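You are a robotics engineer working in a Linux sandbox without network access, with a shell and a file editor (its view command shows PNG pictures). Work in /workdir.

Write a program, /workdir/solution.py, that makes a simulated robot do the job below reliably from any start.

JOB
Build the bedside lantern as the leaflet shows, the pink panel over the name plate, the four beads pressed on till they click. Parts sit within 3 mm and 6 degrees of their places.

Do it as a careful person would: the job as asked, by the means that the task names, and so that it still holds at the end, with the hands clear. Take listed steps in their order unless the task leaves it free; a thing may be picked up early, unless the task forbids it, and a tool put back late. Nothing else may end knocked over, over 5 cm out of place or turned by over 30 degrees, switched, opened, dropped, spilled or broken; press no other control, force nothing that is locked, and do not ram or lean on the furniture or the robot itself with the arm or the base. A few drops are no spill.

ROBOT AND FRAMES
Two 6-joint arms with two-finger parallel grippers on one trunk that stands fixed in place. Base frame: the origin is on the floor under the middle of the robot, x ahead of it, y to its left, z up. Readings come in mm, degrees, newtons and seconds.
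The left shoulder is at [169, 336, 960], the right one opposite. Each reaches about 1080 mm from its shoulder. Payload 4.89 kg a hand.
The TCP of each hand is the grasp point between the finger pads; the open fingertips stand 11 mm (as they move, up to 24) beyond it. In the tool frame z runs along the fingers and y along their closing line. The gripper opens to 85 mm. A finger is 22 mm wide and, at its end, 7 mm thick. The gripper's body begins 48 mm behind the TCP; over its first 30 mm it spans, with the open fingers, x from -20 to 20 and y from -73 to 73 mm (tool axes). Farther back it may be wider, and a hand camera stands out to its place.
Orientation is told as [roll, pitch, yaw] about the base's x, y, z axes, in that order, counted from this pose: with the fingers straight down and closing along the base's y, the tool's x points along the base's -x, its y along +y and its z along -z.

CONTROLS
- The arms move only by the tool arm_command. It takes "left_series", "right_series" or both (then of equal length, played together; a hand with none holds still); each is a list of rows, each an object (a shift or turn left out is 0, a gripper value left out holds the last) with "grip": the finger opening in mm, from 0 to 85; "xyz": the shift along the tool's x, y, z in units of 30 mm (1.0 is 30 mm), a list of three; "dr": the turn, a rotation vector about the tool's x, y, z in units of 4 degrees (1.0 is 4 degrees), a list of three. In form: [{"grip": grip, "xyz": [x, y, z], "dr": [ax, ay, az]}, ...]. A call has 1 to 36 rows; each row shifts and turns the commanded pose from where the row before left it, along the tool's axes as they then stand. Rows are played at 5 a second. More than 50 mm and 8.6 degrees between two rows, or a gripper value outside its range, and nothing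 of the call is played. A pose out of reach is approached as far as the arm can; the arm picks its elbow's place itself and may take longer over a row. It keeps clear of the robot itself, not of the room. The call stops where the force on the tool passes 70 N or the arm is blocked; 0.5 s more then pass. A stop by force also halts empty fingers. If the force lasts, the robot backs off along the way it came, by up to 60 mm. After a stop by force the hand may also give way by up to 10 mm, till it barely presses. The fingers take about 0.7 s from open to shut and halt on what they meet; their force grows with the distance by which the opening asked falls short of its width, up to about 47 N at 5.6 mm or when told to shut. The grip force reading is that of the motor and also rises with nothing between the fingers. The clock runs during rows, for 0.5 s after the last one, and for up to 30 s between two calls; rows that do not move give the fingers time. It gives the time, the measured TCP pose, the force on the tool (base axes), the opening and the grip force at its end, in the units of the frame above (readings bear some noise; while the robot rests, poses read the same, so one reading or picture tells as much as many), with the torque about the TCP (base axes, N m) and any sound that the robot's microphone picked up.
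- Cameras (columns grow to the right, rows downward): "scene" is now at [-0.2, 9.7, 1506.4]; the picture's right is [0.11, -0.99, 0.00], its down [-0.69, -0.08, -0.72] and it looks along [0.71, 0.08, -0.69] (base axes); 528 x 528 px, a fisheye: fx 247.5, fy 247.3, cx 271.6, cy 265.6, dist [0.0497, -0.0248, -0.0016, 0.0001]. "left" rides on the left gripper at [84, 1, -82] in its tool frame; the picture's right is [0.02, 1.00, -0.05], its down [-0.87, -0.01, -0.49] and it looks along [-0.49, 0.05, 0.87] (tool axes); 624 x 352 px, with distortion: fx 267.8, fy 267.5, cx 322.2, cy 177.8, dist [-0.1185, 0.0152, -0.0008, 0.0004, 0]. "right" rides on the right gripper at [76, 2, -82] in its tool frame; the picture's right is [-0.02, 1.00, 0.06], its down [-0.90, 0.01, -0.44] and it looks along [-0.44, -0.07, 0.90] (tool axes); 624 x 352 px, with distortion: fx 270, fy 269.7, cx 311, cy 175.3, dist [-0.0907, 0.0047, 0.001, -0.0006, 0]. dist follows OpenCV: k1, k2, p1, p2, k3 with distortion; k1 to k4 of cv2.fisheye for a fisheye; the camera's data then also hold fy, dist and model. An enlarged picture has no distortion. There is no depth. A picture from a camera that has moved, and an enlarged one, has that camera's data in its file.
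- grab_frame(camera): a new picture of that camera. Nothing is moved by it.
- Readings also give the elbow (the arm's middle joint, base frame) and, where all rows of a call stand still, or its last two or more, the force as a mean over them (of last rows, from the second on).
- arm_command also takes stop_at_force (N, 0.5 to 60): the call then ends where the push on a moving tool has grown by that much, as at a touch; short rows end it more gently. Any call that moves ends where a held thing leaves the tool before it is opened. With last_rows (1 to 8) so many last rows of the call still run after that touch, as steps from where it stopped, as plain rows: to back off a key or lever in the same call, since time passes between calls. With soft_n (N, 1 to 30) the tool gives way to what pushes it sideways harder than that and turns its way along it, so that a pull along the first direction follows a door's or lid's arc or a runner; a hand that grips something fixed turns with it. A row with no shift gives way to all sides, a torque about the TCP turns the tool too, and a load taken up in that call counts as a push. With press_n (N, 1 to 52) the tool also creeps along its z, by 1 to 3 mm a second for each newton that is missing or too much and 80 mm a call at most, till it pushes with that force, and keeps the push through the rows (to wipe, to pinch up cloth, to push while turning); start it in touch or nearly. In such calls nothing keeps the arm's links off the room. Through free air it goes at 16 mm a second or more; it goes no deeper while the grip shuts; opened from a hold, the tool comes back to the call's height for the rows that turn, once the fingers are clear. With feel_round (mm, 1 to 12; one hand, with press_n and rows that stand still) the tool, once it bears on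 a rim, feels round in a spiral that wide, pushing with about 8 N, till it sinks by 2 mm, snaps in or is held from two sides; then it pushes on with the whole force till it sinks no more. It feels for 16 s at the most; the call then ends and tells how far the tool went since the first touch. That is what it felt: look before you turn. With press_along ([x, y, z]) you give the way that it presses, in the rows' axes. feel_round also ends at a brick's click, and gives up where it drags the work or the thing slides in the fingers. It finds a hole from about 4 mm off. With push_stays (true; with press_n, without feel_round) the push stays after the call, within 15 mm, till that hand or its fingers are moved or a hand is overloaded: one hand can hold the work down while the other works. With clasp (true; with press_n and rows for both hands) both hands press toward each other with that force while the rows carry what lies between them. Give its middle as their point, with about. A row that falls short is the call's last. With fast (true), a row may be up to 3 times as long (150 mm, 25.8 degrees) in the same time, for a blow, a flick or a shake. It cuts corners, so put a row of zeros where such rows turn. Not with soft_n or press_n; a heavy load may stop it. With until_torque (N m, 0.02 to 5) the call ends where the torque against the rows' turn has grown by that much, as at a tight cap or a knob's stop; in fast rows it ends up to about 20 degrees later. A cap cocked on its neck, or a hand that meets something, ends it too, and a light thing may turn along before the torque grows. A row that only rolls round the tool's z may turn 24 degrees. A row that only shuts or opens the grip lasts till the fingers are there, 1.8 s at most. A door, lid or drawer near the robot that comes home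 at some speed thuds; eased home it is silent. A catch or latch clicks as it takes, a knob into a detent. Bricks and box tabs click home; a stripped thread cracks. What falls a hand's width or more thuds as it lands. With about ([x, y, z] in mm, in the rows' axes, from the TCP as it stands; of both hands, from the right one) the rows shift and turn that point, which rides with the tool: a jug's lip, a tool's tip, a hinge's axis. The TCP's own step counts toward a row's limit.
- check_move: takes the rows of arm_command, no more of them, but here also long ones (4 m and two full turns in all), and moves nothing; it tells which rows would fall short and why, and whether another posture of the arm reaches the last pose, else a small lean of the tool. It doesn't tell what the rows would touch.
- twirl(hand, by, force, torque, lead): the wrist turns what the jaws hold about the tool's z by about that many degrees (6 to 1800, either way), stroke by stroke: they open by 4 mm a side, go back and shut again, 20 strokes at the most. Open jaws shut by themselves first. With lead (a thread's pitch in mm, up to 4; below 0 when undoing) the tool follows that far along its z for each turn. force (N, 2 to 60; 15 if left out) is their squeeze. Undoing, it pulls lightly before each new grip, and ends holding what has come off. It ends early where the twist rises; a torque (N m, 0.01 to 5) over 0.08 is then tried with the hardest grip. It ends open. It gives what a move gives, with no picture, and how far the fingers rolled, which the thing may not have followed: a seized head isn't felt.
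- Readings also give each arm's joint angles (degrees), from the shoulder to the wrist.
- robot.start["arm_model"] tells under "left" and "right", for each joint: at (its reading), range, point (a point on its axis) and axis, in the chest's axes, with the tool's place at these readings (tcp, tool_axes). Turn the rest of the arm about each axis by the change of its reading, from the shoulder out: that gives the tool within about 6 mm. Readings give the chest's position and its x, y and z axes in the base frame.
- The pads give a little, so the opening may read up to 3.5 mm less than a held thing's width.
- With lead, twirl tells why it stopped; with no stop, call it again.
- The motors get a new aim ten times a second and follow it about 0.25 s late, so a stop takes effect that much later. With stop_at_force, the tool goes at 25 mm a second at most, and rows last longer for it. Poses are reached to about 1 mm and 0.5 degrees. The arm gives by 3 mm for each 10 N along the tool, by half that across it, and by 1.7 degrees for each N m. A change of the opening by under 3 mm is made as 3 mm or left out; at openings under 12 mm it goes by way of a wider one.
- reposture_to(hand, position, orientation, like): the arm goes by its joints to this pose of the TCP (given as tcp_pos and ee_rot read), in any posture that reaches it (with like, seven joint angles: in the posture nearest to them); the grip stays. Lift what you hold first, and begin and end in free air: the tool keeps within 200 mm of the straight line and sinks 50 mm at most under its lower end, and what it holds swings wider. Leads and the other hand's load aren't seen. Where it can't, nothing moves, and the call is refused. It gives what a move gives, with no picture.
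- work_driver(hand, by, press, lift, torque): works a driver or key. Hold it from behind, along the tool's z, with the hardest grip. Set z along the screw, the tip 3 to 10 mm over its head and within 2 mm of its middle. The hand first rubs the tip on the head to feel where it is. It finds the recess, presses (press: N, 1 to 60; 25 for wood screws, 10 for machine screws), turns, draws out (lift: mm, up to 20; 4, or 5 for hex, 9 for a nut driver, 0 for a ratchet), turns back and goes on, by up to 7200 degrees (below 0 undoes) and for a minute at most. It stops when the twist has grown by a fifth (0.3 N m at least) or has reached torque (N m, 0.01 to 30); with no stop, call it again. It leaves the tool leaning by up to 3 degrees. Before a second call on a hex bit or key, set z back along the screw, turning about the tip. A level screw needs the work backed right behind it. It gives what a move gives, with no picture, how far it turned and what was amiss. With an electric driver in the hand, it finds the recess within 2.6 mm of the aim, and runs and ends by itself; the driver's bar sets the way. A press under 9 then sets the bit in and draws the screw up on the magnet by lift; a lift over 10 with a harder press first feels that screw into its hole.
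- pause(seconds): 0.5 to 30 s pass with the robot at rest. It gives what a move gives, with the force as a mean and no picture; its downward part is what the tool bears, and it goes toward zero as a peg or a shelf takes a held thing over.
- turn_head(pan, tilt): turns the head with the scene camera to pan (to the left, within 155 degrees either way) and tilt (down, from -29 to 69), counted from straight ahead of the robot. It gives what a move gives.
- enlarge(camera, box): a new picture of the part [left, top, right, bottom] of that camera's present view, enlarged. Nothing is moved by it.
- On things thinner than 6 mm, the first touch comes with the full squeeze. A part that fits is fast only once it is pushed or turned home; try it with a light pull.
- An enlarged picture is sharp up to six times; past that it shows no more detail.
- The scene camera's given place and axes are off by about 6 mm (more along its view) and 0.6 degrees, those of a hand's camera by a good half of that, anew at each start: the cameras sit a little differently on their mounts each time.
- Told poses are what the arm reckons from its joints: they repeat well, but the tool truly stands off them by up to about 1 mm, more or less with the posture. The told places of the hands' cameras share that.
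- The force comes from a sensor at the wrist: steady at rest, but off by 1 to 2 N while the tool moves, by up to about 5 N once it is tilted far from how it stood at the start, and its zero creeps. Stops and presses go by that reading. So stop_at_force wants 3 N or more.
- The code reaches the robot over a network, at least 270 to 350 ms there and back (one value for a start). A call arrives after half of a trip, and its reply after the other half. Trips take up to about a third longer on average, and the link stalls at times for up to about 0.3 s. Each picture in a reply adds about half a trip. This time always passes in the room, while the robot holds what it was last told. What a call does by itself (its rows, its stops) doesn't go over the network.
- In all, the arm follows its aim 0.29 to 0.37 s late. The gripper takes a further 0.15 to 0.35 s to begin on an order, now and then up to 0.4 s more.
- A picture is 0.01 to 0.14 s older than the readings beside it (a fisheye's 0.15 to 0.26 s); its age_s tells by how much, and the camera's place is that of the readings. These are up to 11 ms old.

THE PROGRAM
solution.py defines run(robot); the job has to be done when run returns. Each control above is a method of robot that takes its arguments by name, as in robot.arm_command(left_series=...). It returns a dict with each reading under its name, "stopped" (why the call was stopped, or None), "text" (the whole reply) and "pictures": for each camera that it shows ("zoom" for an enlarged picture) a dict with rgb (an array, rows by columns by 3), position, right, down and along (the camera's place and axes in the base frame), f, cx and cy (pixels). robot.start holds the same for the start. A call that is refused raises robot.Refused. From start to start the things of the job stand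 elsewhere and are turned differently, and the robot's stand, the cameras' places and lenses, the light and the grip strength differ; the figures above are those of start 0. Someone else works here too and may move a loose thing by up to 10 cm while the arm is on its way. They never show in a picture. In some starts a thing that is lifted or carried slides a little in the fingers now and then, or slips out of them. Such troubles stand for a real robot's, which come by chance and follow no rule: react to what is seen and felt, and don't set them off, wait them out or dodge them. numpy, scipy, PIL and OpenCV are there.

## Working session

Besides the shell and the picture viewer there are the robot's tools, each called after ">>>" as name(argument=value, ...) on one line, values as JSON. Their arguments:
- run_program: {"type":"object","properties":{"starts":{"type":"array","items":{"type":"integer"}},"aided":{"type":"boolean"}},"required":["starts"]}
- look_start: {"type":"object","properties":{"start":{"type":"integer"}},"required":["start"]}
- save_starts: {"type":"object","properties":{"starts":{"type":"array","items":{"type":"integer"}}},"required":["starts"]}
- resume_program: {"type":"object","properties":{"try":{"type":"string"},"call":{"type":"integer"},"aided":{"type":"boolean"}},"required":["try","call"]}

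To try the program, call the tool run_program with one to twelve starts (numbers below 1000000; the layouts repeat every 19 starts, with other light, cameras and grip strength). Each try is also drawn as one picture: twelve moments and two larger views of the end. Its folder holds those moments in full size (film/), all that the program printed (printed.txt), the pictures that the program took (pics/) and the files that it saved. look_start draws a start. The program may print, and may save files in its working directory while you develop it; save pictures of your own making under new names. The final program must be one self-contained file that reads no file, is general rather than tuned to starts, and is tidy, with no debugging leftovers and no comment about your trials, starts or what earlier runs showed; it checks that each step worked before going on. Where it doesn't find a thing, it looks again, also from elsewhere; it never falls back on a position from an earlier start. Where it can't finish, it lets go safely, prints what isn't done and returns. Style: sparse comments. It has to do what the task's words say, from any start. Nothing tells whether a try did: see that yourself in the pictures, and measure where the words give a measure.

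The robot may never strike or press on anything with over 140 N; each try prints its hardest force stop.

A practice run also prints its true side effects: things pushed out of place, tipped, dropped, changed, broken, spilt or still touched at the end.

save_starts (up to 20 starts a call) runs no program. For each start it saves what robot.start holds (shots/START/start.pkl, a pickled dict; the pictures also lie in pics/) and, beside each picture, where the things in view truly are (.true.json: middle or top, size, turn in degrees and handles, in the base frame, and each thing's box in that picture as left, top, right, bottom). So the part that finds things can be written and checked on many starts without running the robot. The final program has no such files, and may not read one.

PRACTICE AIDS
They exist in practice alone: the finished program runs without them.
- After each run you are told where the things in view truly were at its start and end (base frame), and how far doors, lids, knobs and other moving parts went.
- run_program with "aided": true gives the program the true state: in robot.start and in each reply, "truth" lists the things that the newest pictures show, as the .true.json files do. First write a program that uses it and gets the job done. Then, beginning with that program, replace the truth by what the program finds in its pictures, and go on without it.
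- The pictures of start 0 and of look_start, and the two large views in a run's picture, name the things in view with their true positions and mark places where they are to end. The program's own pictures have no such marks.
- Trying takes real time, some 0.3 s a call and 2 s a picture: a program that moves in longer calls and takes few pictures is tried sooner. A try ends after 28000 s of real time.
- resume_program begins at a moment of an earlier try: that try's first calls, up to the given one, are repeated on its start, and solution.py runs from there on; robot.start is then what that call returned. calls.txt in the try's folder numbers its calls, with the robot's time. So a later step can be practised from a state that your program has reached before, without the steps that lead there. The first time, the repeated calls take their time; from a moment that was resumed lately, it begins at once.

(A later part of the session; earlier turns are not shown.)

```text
truly, at the start (base frame, mm): lantern base middle [695.0, 192.0, 752.0], turned -35.0 degrees; battery candle middle [539.0, 548.0, 772.0], turned -144.0 degrees; corner post middle [662.0, 603.0, 817.0], turned 111.0 degrees; corner post middle [680.0, 555.0, 817.0], turned -71.0 degrees; corner post middle [699.0, 507.0, 817.0], turned 111.0 degrees; corner post middle [717.0, 458.0, 817.0], turned 110.0 degrees; yellow lantern panel middle [729.0, -2.0, 797.0], turned -80.0 degrees; pink lantern panel middle [775.0, 6.0, 797.0], turned -80.0 degrees; blue lantern panel middle [794.0, -97.0, 797.0], turned -80.0 degrees; green lantern panel middle [748.0, -105.0, 797.0], turned -80.0 degrees; lantern roof middle [639.0, -66.0, 755.0], turned 104.0 degrees; roof bead middle [644.0, 443.0, 749.0], turned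 177.0 degrees; roof bead middle [615.0, 589.0, 749.0], turned 143.0 degrees; roof bead middle [557.0, 371.0, 749.0], turned 27.0 degrees; roof bead middle [551.0, 454.0, 749.0], turned 69.0 degrees; lantern panel tray middle [684.0, -64.0, 747.0], turned -80.0 degrees
truly, at the end (base frame, mm): lantern base middle [625.0, 153.0, 752.0], turned -32.0 degrees; battery candle middle [625.0, 153.0, 796.0], turned 109.0 degrees; corner post middle [691.0, 168.0, 820.0], turned -32.0 degrees; corner post middle [610.0, 219.0, 820.0], turned -122.0 degrees; corner post middle [560.0, 138.0, 820.0], turned 58.0 degrees; corner post middle [640.0, 87.0, 820.0], turned 58.0 degrees; yellow lantern panel middle [665.0, 128.0, 819.0], turned -122.0 degrees; pink lantern panel middle [599.0, 112.0, 819.0], turned -32.0 degrees; blue lantern panel middle [651.0, 193.0, 819.0], turned 148.0 degrees; green lantern panel middle [585.0, 178.0, 819.0], turned -122.0 degrees; lantern roof middle [625.0, 153.0, 893.0], turned 148.0 degrees; roof bead middle [610.0, 219.0, 893.0], turned 128.0 degrees; roof bead middle [560.0, 138.0, 893.0], turned 155.0 degrees; roof bead middle [640.0, 87.0, 893.0], turned -27.0 degrees; roof bead middle [691.0, 168.0, 893.0], turned 37.0 degrees; lantern post tray middle [614.0, 501.0, 748.0], turned -69.0 degrees















































































































































































































































































































































































































































































































































































































































































































































































































































































































































































































































































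


































































































































































































































































































































































































































































































































































































































































































































































































































































































































































































































































































































































































































































































































































































































































































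338 END [] cpu 58

start 326: the program ran to its end; ended at 704 s after 319 calls; force stops 0; side effects: none; picture: runs/033_start326/film.png
truly, at the start (base frame, mm): lantern base middle [564.0, 142.0, 758.0], turned 120.0 degrees; battery candle middle [410.0, 440.0, 779.0], turned -14.0 degrees; corner post middle [613.0, 483.0, 827.0], turned 86.0 degrees; corner post middle [609.0, 428.0, 827.0], turned 86.0 degrees; corner post middle [606.0, 373.0, 827.0], turned 86.0 degrees; corner post middle [602.0, 318.0, 827.0], turned 86.0 degrees; yellow lantern panel middle [666.0, -29.0, 806.0], turned -78.0 degrees; pink lantern panel middle [690.0, -139.0, 806.0], turned -78.0 degrees; green lantern panel middle [740.0, -128.0, 806.0], turned -78.0 degrees; blue lantern panel middle [716.0, -18.0, 806.0], turned -78.0 degrees; lantern roof middle [571.0, -113.0, 761.0], turned -92.0 degrees; roof bead middle [518.0, 447.0, 754.0], turned 5.0 degrees; roof bead middle [467.0, 364.0, 754.0], turned 2.0 degrees; roof bead middle [423.0, 328.0, 754.0], turned 60.0 degrees; roof bead middle [567.0, 315.0, 754.0], turned 150.0 degrees; lantern post tray middle [517.0, 406.0, 753.0], turned -94.0 degrees
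truly, at the end (base frame, mm): lantern base middle [564.0, 142.0, 758.0], turned 120.0 degrees; corner post middle [583.0, 212.0, 830.0], turned 120.0 degrees; corner post middle [634.0, 123.0, 830.0], turned -60.0 degrees; corner post middle [495.0, 160.0, 830.0], turned -150.0 degrees; corner post middle [546.0, 72.0, 830.0], turned 30.0 degrees; yellow lantern panel middle [539.0, 187.0, 829.0], turned -150.0 degrees; green lantern panel middle [520.0, 117.0, 829.0], turned -60.0 degrees; blue lantern panel middle [591.0, 97.0, 829.0], turned -150.0 degrees; lantern roof middle [564.0, 142.0, 909.0], turned -60.0 degrees; roof bead middle [634.0, 123.0, 908.0], turned -25.0 degrees; roof bead middle [546.0, 72.0, 908.0], turned -73.0 degrees; roof bead middle [583.0, 212.0, 908.0], turned -180.0 degrees; lantern post tray middle [517.0, 406.0, 753.0], turned -94.0 degrees



































































































































































































































































































































































































































































































































































































































































































































































































































































































































































































































































































































































































































































































































































































































































































































































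














































































































































































































































































































































































































































































































































































































































































































































































































































































































































































































319 END [] cpu 56

start 327: the program ran to its end; ended at 746 s after 337 calls; force stops 0; side effects: none; picture: runs/033_start327/film.png
truly, at the start (base frame, mm): lantern base middle [728.0, -44.0, 751.0], turned -109.0 degrees; battery candle middle [583.0, -212.0, 770.0], turned 85.0 degrees; corner post middle [725.0, -241.0, 815.0], turned 83.0 degrees; corner post middle [718.0, -291.0, 815.0], turned 83.0 degrees; corner post middle [711.0, -342.0, 815.0], turned -94.0 degrees; corner post middle [705.0, -392.0, 815.0], turned 83.0 degrees; yellow lantern panel middle [780.0, 157.0, 795.0], turned -95.0 degrees; pink lantern panel middle [743.0, 265.0, 795.0], turned -95.0 degrees; green lantern panel middle [733.0, 162.0, 795.0], turned -95.0 degrees; blue lantern panel middle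 [790.0, 261.0, 795.0], turned -95.0 degrees; lantern roof middle [644.0, 231.0, 754.0], turned 95.0 degrees; roof bead middle [653.0, -268.0, 747.0], turned 153.0 degrees; roof bead middle [581.0, -306.0, 747.0], turned 73.0 degrees; roof bead middle [513.0, -360.0, 747.0], turned -112.0 degrees; roof bead middle [677.0, -329.0, 747.0], turned 27.0 degrees; lantern post tray middle [632.0, -306.0, 746.0], turned -97.0 degrees
truly, at the end (base frame, mm): lantern base middle [728.0, -44.0, 751.0], turned -109.0 degrees; battery candle middle [729.0, -44.0, 794.0], turned 81.0 degrees; corner post middle [669.0, -73.0, 818.0], turned -19.0 degrees; corner post middle [700.0, 17.0, 818.0], turned 70.0 degrees; corner post middle [789.0, -15.0, 818.0], turned -19.0 degrees; corner post middle [758.0, -104.0, 818.0], turned 161.0 degrees; yellow lantern panel middle [713.0, -89.0, 817.0], turned -19.0 degrees; pink lantern panel middle [684.0, -28.0, 817.0], turned 71.0 degrees; green lantern panel middle [774.0, -59.0, 817.0], turned -110.0 degrees; blue lantern panel middle [745.0, 1.0, 817.0], turned 161.0 degrees; lantern roof middle [728.0, -44.0, 890.0], turned -19.0 degrees; roof bead middle [789.0, -15.0, 890.0], turned 179.0 degrees; roof bead middle [758.0, -104.0, 890.0], turned 53.0 degrees; roof bead middle [669.0, -73.0, 890.0], turned -72.0 degrees; roof bead middle [700.0, 17.0, 890.0], turned 23.0 degrees























































































































































































































































































































































































































































































































































































































































































































































































































































































































































































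


























































































































































































































































































































































































































































































































































































































































































































































































































































































































































































































































































































































































































































































































































































































































































































































































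337 END [] cpu 50

start 328: the program ran to its end; ended at 721 s after 323 calls; force stops 0; side effects: none; picture: runs/033_start328/film.png
truly, at the start (base frame, mm): lantern base middle [781.0, -67.0, 755.0], turned 100.0 degrees; battery candle middle [532.0, -334.0, 774.0], turned 153.0 degrees; corner post middle [714.0, -239.0, 816.0], turned 86.0 degrees; corner post middle [710.0, -287.0, 816.0], turned 86.0 degrees; corner post middle [707.0, -336.0, 816.0], turned -4.0 degrees; corner post middle [703.0, -384.0, 816.0], turned -3.0 degrees; yellow lantern panel middle [767.0, 142.0, 797.0], turned -96.0 degrees; pink lantern panel middle [777.0, 241.0, 797.0], turned -96.0 degrees; blue lantern panel middle [822.0, 236.0, 797.0], turned -96.0 degrees; green lantern panel middle [812.0, 137.0, 797.0], turned -96.0 degrees; lantern roof middle [686.0, 205.0, 758.0], turned 82.0 degrees; roof bead middle [661.0, -261.0, 751.0], turned -35.0 degrees; roof bead middle [674.0, -230.0, 751.0], turned -28.0 degrees; roof bead middle [569.0, -260.0, 751.0], turned 175.0 degrees; roof bead middle [651.0, -348.0, 751.0], turned 161.0 degrees; lantern post tray middle [629.0, -306.0, 751.0], turned -94.0 degrees
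truly, at the end (base frame, mm): lantern base middle [718.0, -38.0, 755.0], turned 99.0 degrees; corner post middle [755.0, 14.0, 819.0], turned 99.0 degrees; corner post middle [770.0, -75.0, 819.0], turned 10.0 degrees; corner post middle [681.0, -89.0, 819.0], turned 10.0 degrees; corner post middle [666.0, -1.0, 819.0], turned -171.0 degrees; yellow lantern panel middle [710.0, 7.0, 818.0], turned 9.0 degrees; pink lantern panel middle [761.0, -30.0, 818.0], turned 99.0 degrees; blue lantern panel middle [673.0, -45.0, 818.0], turned 99.0 degrees; green lantern panel middle [725.0, -82.0, 818.0], turned 9.0 degrees; lantern roof middle [718.0, -38.0, 888.0], turned 99.0 degrees; roof bead middle [770.0, -75.0, 887.0], turned -56.0 degrees; roof bead middle [755.0, 14.0, 887.0], turned -3.0 degrees; pink pyjama shorts middle [635.0, -633.0, 772.0], its own corners (two of the hem, then the upper outer ends) [[618.0, -676.0, 740.0], [748.0, -685.0, 740.0], [761.0, -582.0, 745.0], [618.0, -536.0, 741.0]], the middle of its top edge [712.0, -623.0, 740.0], 18% lying open





























































































































































































































































































































































































































































































































































































































































































































































































































































































































































































































































































































































































































































































































































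




















































































































































































































































































































































































































































































































































































































































































































































































































































































































































































































































































































































































































323 END [] cpu 50

start 329: the program ran to its end; ended at 733 s after 331 calls; force stops 0; side effects: none; picture: runs/033_start329/film.png
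truly, at the start (base frame, mm): lantern base middle [590.0, -45.0, 765.0], turned 153.0 degrees; battery candle middle [671.0, 246.0, 785.0], turned 163.0 degrees; corner post middle [734.0, 296.0, 830.0], turned 73.0 degrees; corner post middle [719.0, 246.0, 830.0], turned 73.0 degrees; corner post middle [704.0, 196.0, 830.0], turned 73.0 degrees; corner post middle [688.0, 146.0, 830.0], turned 73.0 degrees; yellow lantern panel middle [650.0, -383.0, 810.0], turned -118.0 degrees; pink lantern panel middle [701.0, -289.0, 810.0], turned -118.0 degrees; blue lantern panel middle [608.0, -360.0, 810.0], turned -118.0 degrees; green lantern panel middle [659.0, -267.0, 810.0], turned -118.0 degrees; lantern roof middle [545.0, -237.0, 768.0], turned 63.0 degrees; roof bead middle [617.0, 150.0, 761.0], turned 59.0 degrees; roof bead middle [520.0, 183.0, 761.0], turned 96.0 degrees; roof bead middle [643.0, 202.0, 761.0], turned -53.0 degrees; roof bead middle [555.0, 329.0, 761.0], turned -170.0 degrees; lantern panel tray middle [584.0, -287.0, 760.0], turned -118.0 degrees
truly, at the end (base frame, mm): lantern base middle [590.0, -45.0, 765.0], turned 153.0 degrees; battery candle middle [590.0, -45.0, 811.0], turned -179.0 degrees; corner post middle [525.0, -65.0, 833.0], turned -117.0 degrees; corner post middle [655.0, -24.0, 833.0], turned -27.0 degrees; corner post middle [569.0, 20.0, 833.0], turned 152.0 degrees; yellow lantern panel middle [547.0, -22.0, 832.0], turned -118.0 degrees; pink lantern panel middle [612.0, -2.0, 832.0], turned 152.0 degrees; blue lantern panel middle [568.0, -87.0, 832.0], turned 153.0 degrees; green lantern panel middle [633.0, -66.0, 832.0], turned -118.0 degrees; lantern roof middle [590.0, -44.0, 907.0], turned 153.0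 degrees; roof bead middle [569.0, 20.0, 907.0], turned -45.0 degrees; roof bead middle [655.0, -24.0, 907.0], turned -7.0 degrees; roof bead middle [610.0, -109.0, 907.0], turned -57.0 degrees; roof bead middle [525.0, -65.0, 907.0], turned 162.0 degrees; pink pyjama shorts middle [566.0, -575.0, 781.0], its own corners (two of the hem, then the upper outer ends) [[551.0, -619.0, 749.0], [681.0, -623.0, 749.0], [690.0, -519.0, 753.0], [545.0, -479.0, 750.0]], the middle of its top edge [643.0, -562.0, 749.0], 18% lying open













































































































































































































































































































































































































































































































































































































































































































































































































































































































































































































































































































































































































































































































































































































































































































































































































































































































































































































































































































































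




































































































































































































































































































































































































































































































































































































































331 END [] cpu 58
```

```bash
cd /workdir && ls && wc -l src/* && ls runs 2>/dev/null | tail -30
```

```text
__pycache__
build.sh
dev
ev.sh
exp.sh
lg.sh
m.png
m2.jpg
mont.py
ov.py
pics
pz.py
runs
shots
solution.py
src
src_008
src_010
src_011
src_012
src_013
src_026
src_028
src_031
start0
summ.py
summ2.py
   258 src/a_geom.py
   232 src/b_vision.py
   224 src/c_find.py
   222 src/d_world.py
   187 src/e_robot.py
  1031 src/f_build.py
  2154 total
031_start306
031_start307
031_start308
031_start309
031_start310
031_start311
032_start306
032_start312
032_start313
032_start314
032_start315
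032_start316
032_start317
032_start318
032_start319
032_start320
032_start321
032_start322
033_start312
033_start313
033_start315
033_start320
033_start321
033_start323
033_start324
033_start325
033_start326
033_start327
033_start328
033_start329
```

```bash
cd /workdir && cat src/f_build.py
```

```text
# The job

Plan = collections.namedtuple("Plan", "cost arm thing spin grasp target")
Tipping = collections.namedtuple("Tipping", "cost arm path in_hand stop")
# The cost from which on a plan is likely to touch something.
AWKWARD = 200.0
TIPPING_GAP = 36.0
# How far the fingers may point out of a fallen panel's plane, and how deep they then reach past its edge.
PINCHES = ((0, 22), (22, 15), (38, 10), (48, 8), (48, 6), (2, 6))
TAPS = ((2, 0), (-2, 0), (0, 2), (0, -2), (4, 0), (-4, 0), (2, 2), (-2, 2), (-2, -2), (2, -2), (0, 0))


def steps_of(size, panels):
    """Each part's kind and its slot on the base, in the leaflet's order."""
    sockets = [pose(x * PITCH * size, y * PITCH * size) for x, y in CORNERS]
    front, roof = pose(0, -PITCH * size, BASE_TOP * size), (BASE_TOP - TENON + POST_TOP) * size
    return [("candle", pose(z=BASE_TOP * size)),
            *(("post", raised(corner, (BASE_TOP - TENON) * size)) for corner in sockets),
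            *((colour, pose(yaw=90 * side) @ front) for colour, side in panels),
            ("roof", pose(z=roof)),
            *(("bead", raised(corner, roof + ROOF_PLATE * size)) for corner in sockets)]


def spins_of(kind):
    return [pose(yaw=spin) for spin in np.arange(0, 360, max(KINDS[kind].symmetry, 15))]


def backed(hand, thing, extra=0.0):
    """The hand drawn up between its own jaws till its fingertips are clear of a thing."""
    way = np.array([0, 0, 1.0]) - hand[:3, 1] * hand[2, 1] + 0.05 * hand[:3, 2]
    way /= norm(way)
    overlap = (thing.points @ way).max() - (corners(hand_model(0)[:2], hand) @ way).min()
    return pose(*(way * (overlap + 10 + extra))) @ hand


def flush(in_hand):
    """How a panel that is gripped askew comes to lie between the pads."""
    axis = np.cross(in_hand[:3, 1] * np.sign(in_hand[1, 1]), (0, 1, 0))
    T = pose(z=-15) @ turning(np.degrees(axis) / np.sinc(np.arcsin(norm(axis)) / np.pi)) @ pose(z=15) @ in_hand
    return pose(y=-T[1, 3]) @ T


def grip_angle(in_hand):
    """The angle from a held panel's top round to the hand."""
    return heading(in_hand[2, [2, 0]])


def edge_grasp(panel, angle, shift):
    return panel.rim(round(angle / 90)) @ pose(shift, 0, -18, pitch=wrap(angle, 90)) @ pose(z=tip_length(3) - 10)


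def tipping_path(panel, quarter, corner, spin):
    """The far edge of a lying panel, the open hand's poses that tip it up about it, and how it's then held.

    A corner of one pad presses the panel against a stop and lifts its near edge. The hand then turns
    about that corner till the rest of the pad is under the panel.
    """
    edge, pivot = panel.pose @ panel.rim(quarter), panel.pose @ panel.rim(quarter + 2) @ pose(pitch=180)
    pivot = pivot @ pose(yaw=180 * (pivot[2, 1] < 0))
    slope = heading(pivot[2, 1:3])
    # the panel's slope, the push along it, the hand's lean, twist and swivel, and the depth on the pad
    stages = [(slope, -6, 0, -8, 90, 0), (slope, 0, 0, -8, 90, 0), (slope + 4, 1, 0, -8, 90, 0),
              (slope + 12, 2, 0, -8, 90, 0), (22, 2, 5, -5, 55, 0), (25, 2, 10, 5, 20, 0), (28, 2, 14, 22, 8, 0),
              (38, 2, 28, 22, 0, 0), (38, -3, 28, 22, 0, 12)]
    steps = np.vstack([stages[:2], *(np.linspace(a, b, 7)[1:] for a, b in zip(stages[1:], stages[2:]))])
    path = [pivot @ pose(roll=slope - rise) @ pose(z=gap(edge, pivot) - push, roll=rise + lean - 90)
            @ pose(z=-depth, pitch=corner * twist) @ pose(yaw=-corner * swivel)
            @ pose(11 * corner, TIPPING_GAP / 2, tip_length(TIPPING_GAP), yaw=spin)
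            for rise, push, lean, twist, swivel, depth in steps]
    tipped = pivot @ pose(roll=slope - 46) @ inv(pivot) @ panel.pose
    return pivot @ pose(roll=slope), path, flush(inv(path[-1]) @ tipped)


class Builder:
    def __init__(self, robot):
        self.robot, self.head = robot, Head(robot)
        self.arms = [Arm(robot, "left"), Arm(robot, "right")]
        self.world = self.active = self.in_hand = self.panels = None
        self.measured, self.steps, self.origins, self.failures = [], [], {}, []
        self.swerves = itertools.cycle((0, 0, 0, 25, -25))

    # Moving about

    def other(self, arm):
        return self.arms[arm is self.arms[0]]

    def room(self, arm, hand, opening, cloud):
        """How much room the hand and its load have at a pose."""
        held = arm.least_opening and self.world.held
        bodies = [(hand_model(opening), hand)] + ([(held.model, hand @ self.in_hand)] if held else [])
        return min(clearance(bodies, cloud), *(lowest(*body) - self.world.level for body in bodies))

    def travel(self, arm, goal, opening=None):
        """Goes up, across and down, as low as leaves good room; the other arm makes way first."""
        if goal is not arm.home:
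            self.park(self.other(arm))
            self.active = arm
        cloud, widest, routes = self.world.cloud(), round(max(arm.opening, opening or 0)), []
        low = min(arm.pose[2, 3], goal[2, 3])
        for height in np.arange(low, max(low + 1, self.world.level + 480), 20):
            start, end = (arm.nearest(raised(T, height - T[2, 3])) if height > T[2, 3] + 1 else T
                          for T in (arm.pose, goal))
            room = min(self.room(arm, T, widest, cloud) for T in [start, *arm.line(start, end, 25)])
            routes.append((room - height / 100, start, end))
            if room > min(25, 3 + 0.25 * gap(start, end) + 0.4 * norm(turn_vector(inv(start) @ end))):
                routes = routes[-1:]
                break
        _, start, end = max(routes, key=lambda route: route[0])
        if opening is not None and gap(start, arm.pose) > 1 and abs(opening - arm.opening) > 3:
            arm.move(start)
        arm.move(*[T for T in (start, end) if gap(T, arm.pose) > 2 and T is not goal], goal, grip=opening)
        if gap(arm.pose, goal) > 2.5:
            arm.move(goal)

    def park(self, *arms):
        for arm in arms or self.arms:
            if gap(arm.pose, arm.home) > 20 and not arm.stays:
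                self.travel(arm, arm.home)

    @contextlib.contextmanager
    def staying(self, arm):
        """Leaves an arm where it is, as an obstacle, while the other one works."""
        hand, arm.stays = Thing("hand", 1.0, arm.pose), True
        self.world.fixtures.append(hand)
        try:
            yield
        finally:
            self.world.fixtures.remove(hand)
            arm.stays = False

    # Getting ready

    def find_base(self):
        wide = self.head.look(box((420, 1250), (-560, 560), (TABLE_GUESS,)))
        self.head.camera.balance(wide)
        level = self.world.level if self.world else TABLE_GUESS
        found = [entry for size in (0.88, 0.96, 1.04, 1.12)
                 for entry in guesses(wide, "base", size, standing("base"), level, 3)]
        for _, base in sorted(found, key=lambda entry: -entry[0])[:6]:
            view = self.head.look(base.around(90))
            self.head.camera.balance(view)

            def place(x):
                return base.pose @ pose(*x[:2], yaw=x[2]) @ scaling(1 + x[3])

            x, (outline,) = fit([(view, base.model, place, ())], (8, 8, 5, 0.08), 8)
            trace("base", base.pose[:3, 3], base.size, x, outline.support(place(x)), outline.support(place(x), 1))
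            if outline.support(place(x)) > 0.55 and outline.support(place(x), 1) > 0.4:
                return Thing("base", base.size * (1 + x[3]), base.pose @ pose(*x[:2], yaw=x[2])), view
        raise Setback("the base can't be found")

    def adjust(self, views, mount, spread, reach):
        """Fits how the views' camera sits and the base's pose and size, within the given spreads."""
        camera, base = views[0].camera, self.world.base
        before = camera.correction
        for pieces, distance in ((1, reach), (None, 3)):
            def placer(view, start=base.pose):
                return lambda x: (view.pose @ inv(pose(*x[:6])) @ view.inverse
                                  @ start @ pose(*x[6:9], yaw=x[9]) @ scaling(1 + x[10]))

            for view in views:
                view.refresh()
            items = [(view, base.model[:pieces], placer(view), ()) for view in views]
            x, outlines = fit(items, (*mount, *spread), distance)
            supports = [outline.support(item[2](x)) for outline, item in zip(outlines, items) if outline.visible > 0.3]
            camera.correction = camera.correction @ pose(*x[:6])
            base = Thing("base", base.size * (1 + x[10]), base.pose @ pose(*x[6:9], yaw=x[9]))
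        trace("adjust", camera.name, camera.correction[:3, 3], turn_vector(camera.correction), base.pose[:3, 3], "%.4f" % base.size, np.array(supports))
        if min(supports, default=0) < 0.5:
            camera.correction = before
            raise Setback("the base isn't where it was seen")
        self.world.base, self.world.level = base, base.pose[2, 3]

    def touch_base(self, arm):
        """Sets the shut fingers down inside the ring; gives how much higher the base is than thought."""
        top = apply(self.world.base.pose, (0, 0, BASE_TOP * self.world.size))
        outward = arm.posture(pose(*top))[1]
        hands = [pose(*top, pitch=-lean, yaw=outward) @ pose(z=tip_length(0)) for lean in range(0, 36, 5)]
        hand = next((hand for hand in hands if arm.reaches(raised(hand, -15), raised(hand, 30))), None)
        if hand is None:
            raise Setback("the base is out of reach")
        self.travel(arm, raised(hand, 18), 0)
        if not arm.sink(hand[2, 3] - 15, 4, 3):
            raise Setback("the base wasn't felt")
        return lowest(hand_model(0), arm.pose) - top[2]

    def measure_base(self, arm):
        """Looks at the base from all round and touches it, which also shows how the hand's camera sits."""
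        world = self.world
        sides = sorted((pose(yaw=yaw) for yaw in (0, 90, 180, 270)),
                       key=lambda side: arm.posture(world.base.pose @ side)[2])
        views = []
        for side, back, height in zip(sides, (70, 35, 70, 35), (290, 215, 290, 215)):
            self.travel(arm, arm.nearest(world.base.pose @ side @ pose(-back, 0, height)), 0)
            views.append(arm.look(world.base.around(15 if self.measured else 45)))
        arm.camera.balance(views[0])
        doubt = (5, 5, 3, 2, 0.002) if self.measured else (20, 20, 20, 3, 0.05)
        self.adjust(views, (3, 3, 0, 0.3, 0.3, 0.4), doubt, 35)
        rise = self.touch_base(arm)
        trace("rise", rise)
        arm.move(raised(arm.pose, 40))
        if abs(rise) > 12:
            raise Setback("the base wasn't felt where it was seen")
        world.base.pose = raised(world.base.pose, rise)
        arm.camera.correction = inv(views[0].told) @ raised(views[0].told @ arm.camera.correction, rise)
        for side in reversed(sides):
            hand = world.base.pose @ side @ pose(z=95)
            if gap(arm.nearest(hand), hand) < 5:
                arm.move(arm.nearest(hand))
                views.append(arm.look(world.base.around(3)))
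        self.adjust(views, (3, 3, 1, 0.4, 0.4, 0.4), (2, 2, 0, 1, 0.02), 3)
        self.plate_side(views)
        return len(views) > len(sides)

    def plate_side(self, views):
        """Turns the base's frame so that the name plate faces its -y."""
        base, scores = self.world.base, {}
        patch = box(np.linspace(-15, 15, 9), (-BASE_HALF - 0.6,), (12, 14, 16)) * base.size
        for yaw, view in itertools.product((0, 90, 180, 270), views):
            T = base.pose @ pose(yaw=yaw)
            sight = apply(inv(T), view.eye) - patch.mean(0)
            if -sight[1] > 0.12 * norm(sight) and view.shows(view.project(apply(T, patch))).all():
                left, middle, right = (sample(view.rgb, view.project(apply(T, patch + (x * base.size, 0, 0)))).mean()
                                       for x in (-45, 0, 45))
                scores.setdefault(yaw, []).append(np.log(middle / max(left, right)))
        ranked = sorted((np.mean(scores.get(yaw, 0.25)), yaw) for yaw in (0, 90, 180, 270))
        trace("plate", ranked)
        if ranked[-1][0] - ranked[-2][0] < 0.15:
            raise Setback("the name plate can't be made out")
        base.pose = base.pose @ pose(yaw=ranked[-1][1])

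    def survey(self):
        """With the head's camera: the leaflet, the parts and their trays."""
        world = self.world
        area = box((520, 1300), (-620, 620), (world.level, world.level + 100))
        for _ in range(2):
            view = self.head.look(area)
            score, T, page = find_leaflet(view, world.level)
            leaflet = Thing("leaflet", 1.0, T)
            area = leaflet.around(25)
        self.panels = read_leaflet(view, page) or self.panels
        if score < 0.5 or not self.panels:
            raise Setback("the leaflet can't be read")
        world.fixtures, world.loose = [leaflet], []
        for side in (1, -1):
            area = box((-190, 170), (110 * side, 480 * side), (0, 130))
            world.discover(self.head.look(area + world.base.pose[:3, 3]))
        world.add_trays()

    def better_place(self):
        """The shift that brings the base within easy reach of both arms, staying between the trays."""
        world = self.world
        middle = world.base.pose[:3, 3]

        def strain(shift):
            return sum(max(0, norm((middle + shift - arm.root)[:2]) - 805) for arm in self.arms)

        if strain(0) < 12:
            return np.zeros(3)
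        cloud = world.cloud(world.base)
        best = (strain(0), np.zeros(3))
        for shift in box(np.arange(-220, 1, 10), np.arange(-120, 121, 10), (0,)):
            cost = strain(shift) + 0.2 * norm(shift)
            if cost < best[0] and (middle + shift)[0] > cloud[:, 0].min() + 50 and world.inset(middle + shift) > 0:
                room = min(clearance([(world.base.model[:1], pose(*(shift * share)) @ world.base.pose)], cloud)
                           for share in (0.25, 0.5, 0.75, 1))
                best = min(best, (cost + 4 * max(0, 15 - room), shift), key=lambda entry: entry[0])
        return best[1]

    def bring_near(self):
        """Slides the bare base to a better place by its ring, if need be; tells whether it did."""
        shift = self.better_place()
        if not shift.any():
            return False
        trace("shift", shift)
        arm = min(self.arms, key=lambda arm: norm(self.world.base.pose[:3, 3] - arm.root))
        self.touch_base(arm)
        arm.move(raised(arm.pose, 1))
        slack = 11 * shift / norm(shift)
        start = arm.pose
        arm.feel(shift + slack, 15)
        self.world.base.pose = pose(*((arm.pose - start)[:2, 3] - slack[:2])) @ self.world.base.pose
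        arm.move(pose(*(-slack / 2)) @ arm.pose, raised(pose(*(-slack / 2)) @ arm.pose, 40))
        return True

    def get_ready(self):
        """Finds everything, brings the base within reach and measures it with both hands."""
        base, seen = self.find_base()
        if self.measured:
            base = Thing("base", self.world.size, base.pose)
< truncated lines 293-725 >
...12, 25)]
        support, T = max(((judge(outlines, place(x))[1], place(x)) for x, outlines in fits), key=lambda entry: entry[0])
        if support > 0.55:
            panel.pose, self.in_hand = T, inv(arm.pose) @ T
        trace("  face", (inv(start) @ T)[:3, 3], "%.2f" % support, check=panel)
        return support > 0.55 and gap(T @ grasp, start @ grasp) < 6

    def ways(self, thing, target):
        """Plans to get a part, the plainest first: for its place, or for a free spot to take it from anew."""
        if thing.kind in PANELS and thing.fallen:
            yield self.plan(thing.kind)
            yield self.plan_tipping(thing)
            return
        yield self.plan(thing.kind, target)
        for pitch in () if thing.racked else {"post": (-90,), "roof": (0,)}.get(thing.kind, (0, -90)):
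            yield self.plan(thing.kind, self.aside(thing, pose(pitch=pitch)))

    def best_way(self, thing, target, shift=(0, 0, 0)):
        """The best plan to get a part if it lay shifted so, or None."""
        start, plans = thing.pose, []
        thing.pose = pose(*shift) @ start
        for plan in filter(None, self.ways(thing, target)):
            plans.append(plan)
            if plan.cost < AWKWARD:
                break
        thing.pose = start
        return min(plans, key=lambda plan: plan.cost, default=None)

    def free_shifts(self, thing):
        """How far a part can slide in several directions without rolling or pushing anything."""
        world = self.world
        cloud = world.cloud(thing)
        least = max(min(clearance([thing.body], cloud), 0) - 0.7, -1.2)
        on_table = thing.middle[2] < world.level + KINDS[thing.kind].width * thing.size / 2 + 3.5
        for way in lathe((1, 0))[::2] @ pose(yaw=-heading(thing.pose[:3, 2]))[:3, :3]:
            if thing.kind in ("bead", "candle") and tilt_of(thing.pose) > 45 and abs(way @ thing.pose[:3, 2]) < 0.85:
                continue
            shifts = list(itertools.takewhile(
                lambda shift: clearance([(thing.model, pose(*shift) @ thing.pose)], cloud) > least
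                and world.inset(thing.middle + shift) > min(world.inset(thing.middle), 0) - 20,
                np.outer(np.arange(5, 131 if on_table else 46, 5), way)))
            if len(shifts) > 4:
                yield shifts[-2]
            if len(shifts) > 12:
                yield shifts[len(shifts) // 2]

    def make_room(self, thing, target, cost):
        """Slides a part to where it costs less to get, if there's such a place; tells whether it did."""
        options = [(self.best_way(thing, target, shift), shift) for shift in self.free_shifts(thing)]
        options = [(plan.cost + norm(shift) / 4 + 40, shift) for plan, shift in options if plan]
        options.sort(key=lambda option: option[0])
        return any(self.drag(thing, shift) for total, shift in options[:5] if total < cost)

    def pick_up(self, panel, plan, target):
        """Lifts a fallen panel; gives the arm that then holds it by its top."""
        arm, steep = plan.arm, panel.steep
        if isinstance(plan, Tipping):
            self.tip_up(panel, plan)
        else:
            self.take(plan)
        # A steep panel is drawn out along itself; a flat one swings up about its far edge.
        forward = arm.pose[:3, 1] * arm.pose[2, 1] * (1, 1, 0) * (-100 if steep else 50)
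        arm.move(arm.nearest(raised(pose(*forward) @ arm.pose, 90)), step=10)
        return self.turn_over(arm, target)

    def get(self, thing, target):
        """Gives the arm that holds a part of that kind ready for its place, or None if it was only moved."""
        plan = self.best_way(thing, target)
        cost = plan.cost if plan else np.inf
        if cost > AWKWARD and not (thing.racked or thing.steep) and self.make_room(thing, target, cost):
            return None
        if not plan:
            raise Stuck("it can't be taken as it lies")
        if thing.kind in PANELS and thing.fallen:
            return self.pick_up(thing, plan, target)
        self.fetch(plan)
        if plan.target is target:
            self.origins[thing.kind] = plan.thing.pose
            return plan.arm
        _, turn = self.best_turn(plan.arm, thing.kind, plan.target, plan.grasp, self.world.cloud())
        self.set_down(plan.arm, plan.target @ turn)
        return None

    # Fitting

    def find_lantern(self, arm):
        """Finds the lantern again after it has been moved."""
        world = self.world
        trace("LANTERN LOST")
        for turn in (0, 60, -60, 120):
            over = pose(*world.base.pose[:3, 3], yaw=yaw_of(arm.pose) + turn) @ pose(40, 0, 340)
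            self.travel(arm, arm.nearest(over))
            if world.locate_lantern(arm.look(world.base.around(110))):
                return
        raise Stuck("the lantern can't be found")

    def sight_over(self, arm, slot):
        """Brings the held part over its slot and looks at both; tells whether the lantern is where it was."""
        world, thing = self.world, self.world.held
        self.travel(arm, self.hover(thing.kind, world.base.pose @ slot @ inv(self.in_hand)))
        thing.pose = arm.pose @ self.in_hand
        mouth = slab({"bead": 12, "post": 35}.get(thing.kind, 55), *[KINDS[thing.kind].entry] * 2) * world.size
        views = [arm.look(np.vstack([thing.around(4), apply(world.base.pose @ slot, mouth)]))]
        if thing.kind == "post":
            views.append(arm.look(apply(thing.pose, slab(15, -10, 50))))
        self.sight_held(arm, views)
        return world.sight_lantern(views[0])

    def enter(self, arm, height, push):
        """Taps round the mouth on which the held part has caught; tells whether it sank to a height."""
        above = raised(arm.pose, 3)
        for x, y in TAPS:
            arm.sink(height - 2 - push / 2, push, 1.5)
            if arm.pose[2, 3] < height:
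                return True
            arm.move(raised(arm.pose, 3), pose(*apply(pose(yaw=yaw_of(above)), (x, y, 0))) @ above)
        return False

    def insert(self, arm, slot):
        """One try at setting the held part into its slot; tells whether it went in."""
        world, thing, clicks = self.world, self.world.held, arm.clicks
        entry, leeway = KINDS[thing.kind].entry * world.size, KINDS[thing.kind].leeway
        firm = thing.kind in ("candle", "post")
        tap, *pushes = (min(max(0.3 * arm.squeeze, 6), 15), 6, 16, 30, 45) if firm else (4, 8)
        if not self.sight_over(arm, slot):
            self.find_lantern(arm)
            self.sight_over(arm, slot)
        mouth = world.mouth(slot) @ inv(self.in_hand)
        home = mouth[2, 3]

        def short():
            return arm.pose[2, 3] - home

        over = max(short(), entry + 10)
        arm.move(raised(arm.pose, over - short()), raised(mouth, over), step=15)
        if gap(arm.pose, raised(mouth, over)) > 5:
            return False
        if not arm.sink(home + entry + 4, 5):
            arm.settle(raised(mouth, short()), self.in_hand[:3, 3])
        trace("  aimed", (arm.pose @ self.in_hand - world.mouth(slot))[:3, 3], check=world.base)
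        caught = arm.sink(home + entry - 7, 5, 2) and short() > leeway - 0.5
        trace("CAUGHT" if caught else "  free", thing.kind, "%.1f" % short())
        smooth = not caught
        if smooth or self.enter(arm, home + max(short() - 3.5, leeway - 1.5), tap):
            if short() > 20:
                arm.sink(home + 6, 8)
            for push in pushes:
                smooth &= arm.sink(home - leeway - push / 2, push, 2) and push < 10
                if short() < 2.5:
                    break
        trace("  inserted", "short %.1f" % short(), arm.force, smooth, arm.squeeze)
        thing.pose, thing.fast = arm.pose @ self.in_hand, arm.clicks > clicks and thing.kind == "bead"
        if thing.fast or (smooth and world.fitted and abs(short()) < leeway):
            return True
        if short() < leeway:
            view = arm.look(np.vstack([thing.points, world.base.points]))
            if firm and not smooth:
                self.sight_held(arm, [view], 34)
            if world.locate_lantern(view) and gap(thing.pose, world.mouth(slot)) < leeway + 3:
                return True
        trace("RETRY", thing.kind, "%.1f" % short())
        arm.move(raised(arm.pose, max(entry + 8 - short(), 10)), step=15)
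        return False

    def press(self, arm, bead):
        """Presses on a bead with the shut fingers, harder each time, till it clicks."""
        clicks, top = arm.clicks, apply(bead.pose, (0, 0, BEAD_TOP * bead.size))
        outward = arm.posture(pose(*top))[1]
        hands = [pose(*top, yaw=yaw_of(arm.pose)), *(pose(*top, pitch=-lean, yaw=outward) for lean in (8, 16, 24))]
        hands = [hand @ pose(z=tip_length(0)) for hand in hands]
        hand = next((hand for hand in hands if arm.reaches(raised(hand, -25), raised(hand, 25))), hands[-1])
        self.travel(arm, raised(hand, 10), 0)
        arm.settle(raised(hand, 10))
        for force in (25, 42, 56, 60):
            arm.sink(hand[2, 3] - 32, force, 2)
            trace("  pressed", force, arm.clicks - clicks, "short %.1f" % (arm.pose - hand)[2, 3], arm.force)
            bead.fast = arm.clicks > clicks
            if bead.fast:
                break
        arm.move(raised(arm.pose, 40))

    def bring(self, kind, slot):
        """Fetches a part and sets it into its slot; gives the part, or None if it had to be moved first."""
        world = self.world
        arm = self.get(self.at_hand(kind)[0], world.base.pose @ slot)
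        if arm is None:
            return None
        thing = world.held
        for attempt in range(3):
            if attempt and kind in PANELS:
                thing.fallen = True
                arm = self.turn_over(arm, world.base.pose @ slot)
            effort, turn = self.best_turn(arm, kind, world.base.pose @ slot, inv(self.in_hand), world.cloud())
            if effort == np.inf:
                trace("NO REACH")
                break
            if self.insert(arm, slot @ turn):
                self.release(arm)
                return thing
        effort, turn = self.best_turn(arm, kind, self.origins.get(kind, pose()), inv(self.in_hand), world.cloud())
        if effort < np.inf:
            self.set_down(arm, self.origins[kind] @ turn)
        raise Setback("it doesn't go into its place")

    def mount(self, kind, slot):
        world = self.world
        if not self.confirm(kind):
            self.search(kind)
        meant = Thing(kind, world.size, world.base.pose @ slot)
        thing = min(world.known(kind), key=lambda part: norm(part.middle - meant.middle))
        if norm(thing.middle - meant.middle) < KINDS[kind].leeway / 2 + 1 and tilt_of(thing.pose) < 4:
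            world.loose.remove(thing)
        else:
            thing = self.bring(kind, slot)
            if thing is None:
                return
        arm, thing.slot, thing.pose, thing.fallen = self.active, slot, world.mouth(slot), False
        world.fitted.append(thing)
        if kind == "bead" and not thing.fast:
            self.press(arm, thing)
        if kind in PANELS:
            self.travel(arm, arm.nearest(pose(*2 * (thing.pose - world.base.pose)[:2, 3]) @ arm.pose))
        world.sight_lantern(arm.look(thing.around(40)))
        trace("  placed", (inv(world.base.pose @ slot) @ thing.pose)[:3, 3], "tilt %.1f" % tilt_of(thing.pose), check=thing)

    def review(self):
        """Looks again at parts that weren't seen in their places; those that aren't there count as dropped."""
        world = self.world
        for part in [part for part in world.fitted if not part.seated]:
            trace("REVIEW", part.kind)
            if not any(world.locate_lantern(view) and part.seated for view in self.overlook(part.middle, 90)):
                trace("GONE", part.kind)
                world.fitted.remove(part)
                world.dropped[part.kind] = part.middle

    def open_steps(self):
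        return [step for step in self.steps if not any(part.slot is step[1] for part in self.world.fitted)]

    def prepare(self):
        for arm in self.arms:
            arm.move(arm.home)
        for pan, tilt in ((0, 45), (0, 45), (12, 38), (-12, 38), (0, 52), (0, 45)):
            self.head.turn(pan, tilt)
            try:
                return self.get_ready()
            except Setback as setback:
                trace("SETBACK", setback)
                reason = str(setback)
                self.park()
        raise Setback(reason)

    def assemble(self):
        world, tries, reason = self.world, collections.Counter(), "it doesn't stay in its place"
        while self.open_steps():
            kind, slot = self.open_steps()[0]
            tries[len(world.fitted)] += 1
            if tries[len(world.fitted)] > 8:
                raise Setback(f"{kind}: {reason}")
            try:
                if tries[len(world.fitted)] == 1 and kind in ("candle", self.panels[0][0]):
                    self.search(kind)
                self.mount(kind, slot)
                self.review()
            except Slipped as slip:
                trace("SLIPPED", kind, self.active.pose[:3, 3])
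                world.dropped[kind], world.held, reason = self.active.pose[:3, 3], None, str(slip)
                self.active.move(self.active.nearest(raised(self.active.pose, 60)))
            except Setback as setback:
                trace("SETBACK", kind, setback)
                reason = str(setback)
                tries[len(world.fitted)] += 3 * isinstance(setback, Stuck)
                if world.held:
                    self.let_go()

    def build(self):
        self.prepare()
        self.assemble()

    def let_go(self):
        """Lays what a hand still holds on a free spot, and takes the hands away."""
        for arm in self.arms:
            if arm.least_opening:
                thing = self.world.held
                thing.fallen = True
                with contextlib.suppress(Slipped):
                    self.set_down(arm, self.aside(thing, arm.pose @ self.in_hand))
                self.world.held, self.world.dropped[thing.kind] = None, arm.pose[:3, 3]
        self.park()

    def undone(self):
        if not self.steps:
            return ["the whole lantern"]
        unpressed = sum(part.kind == "bead" and not part.fast for part in self.world.fitted)
        return ([kind + " panel" * (kind in PANELS) + " not fitted" for kind, _ in self.open_steps()]
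                + ["bead didn't click"] * unpressed)


def run(robot):
    builder = Builder(robot)
    for stage in (builder.build, builder.let_go):
        try:
            stage()
        except (Setback, robot.Refused, ValueError, IndexError) as trouble:
            trace("STOPPED", traceback.format_exc()[-900:])
            print("Stopped:", trouble)
    trace("END", builder.undone())
    print("Not done: " + ", ".join(builder.undone()) if builder.undone() else "The lantern is built.")
```

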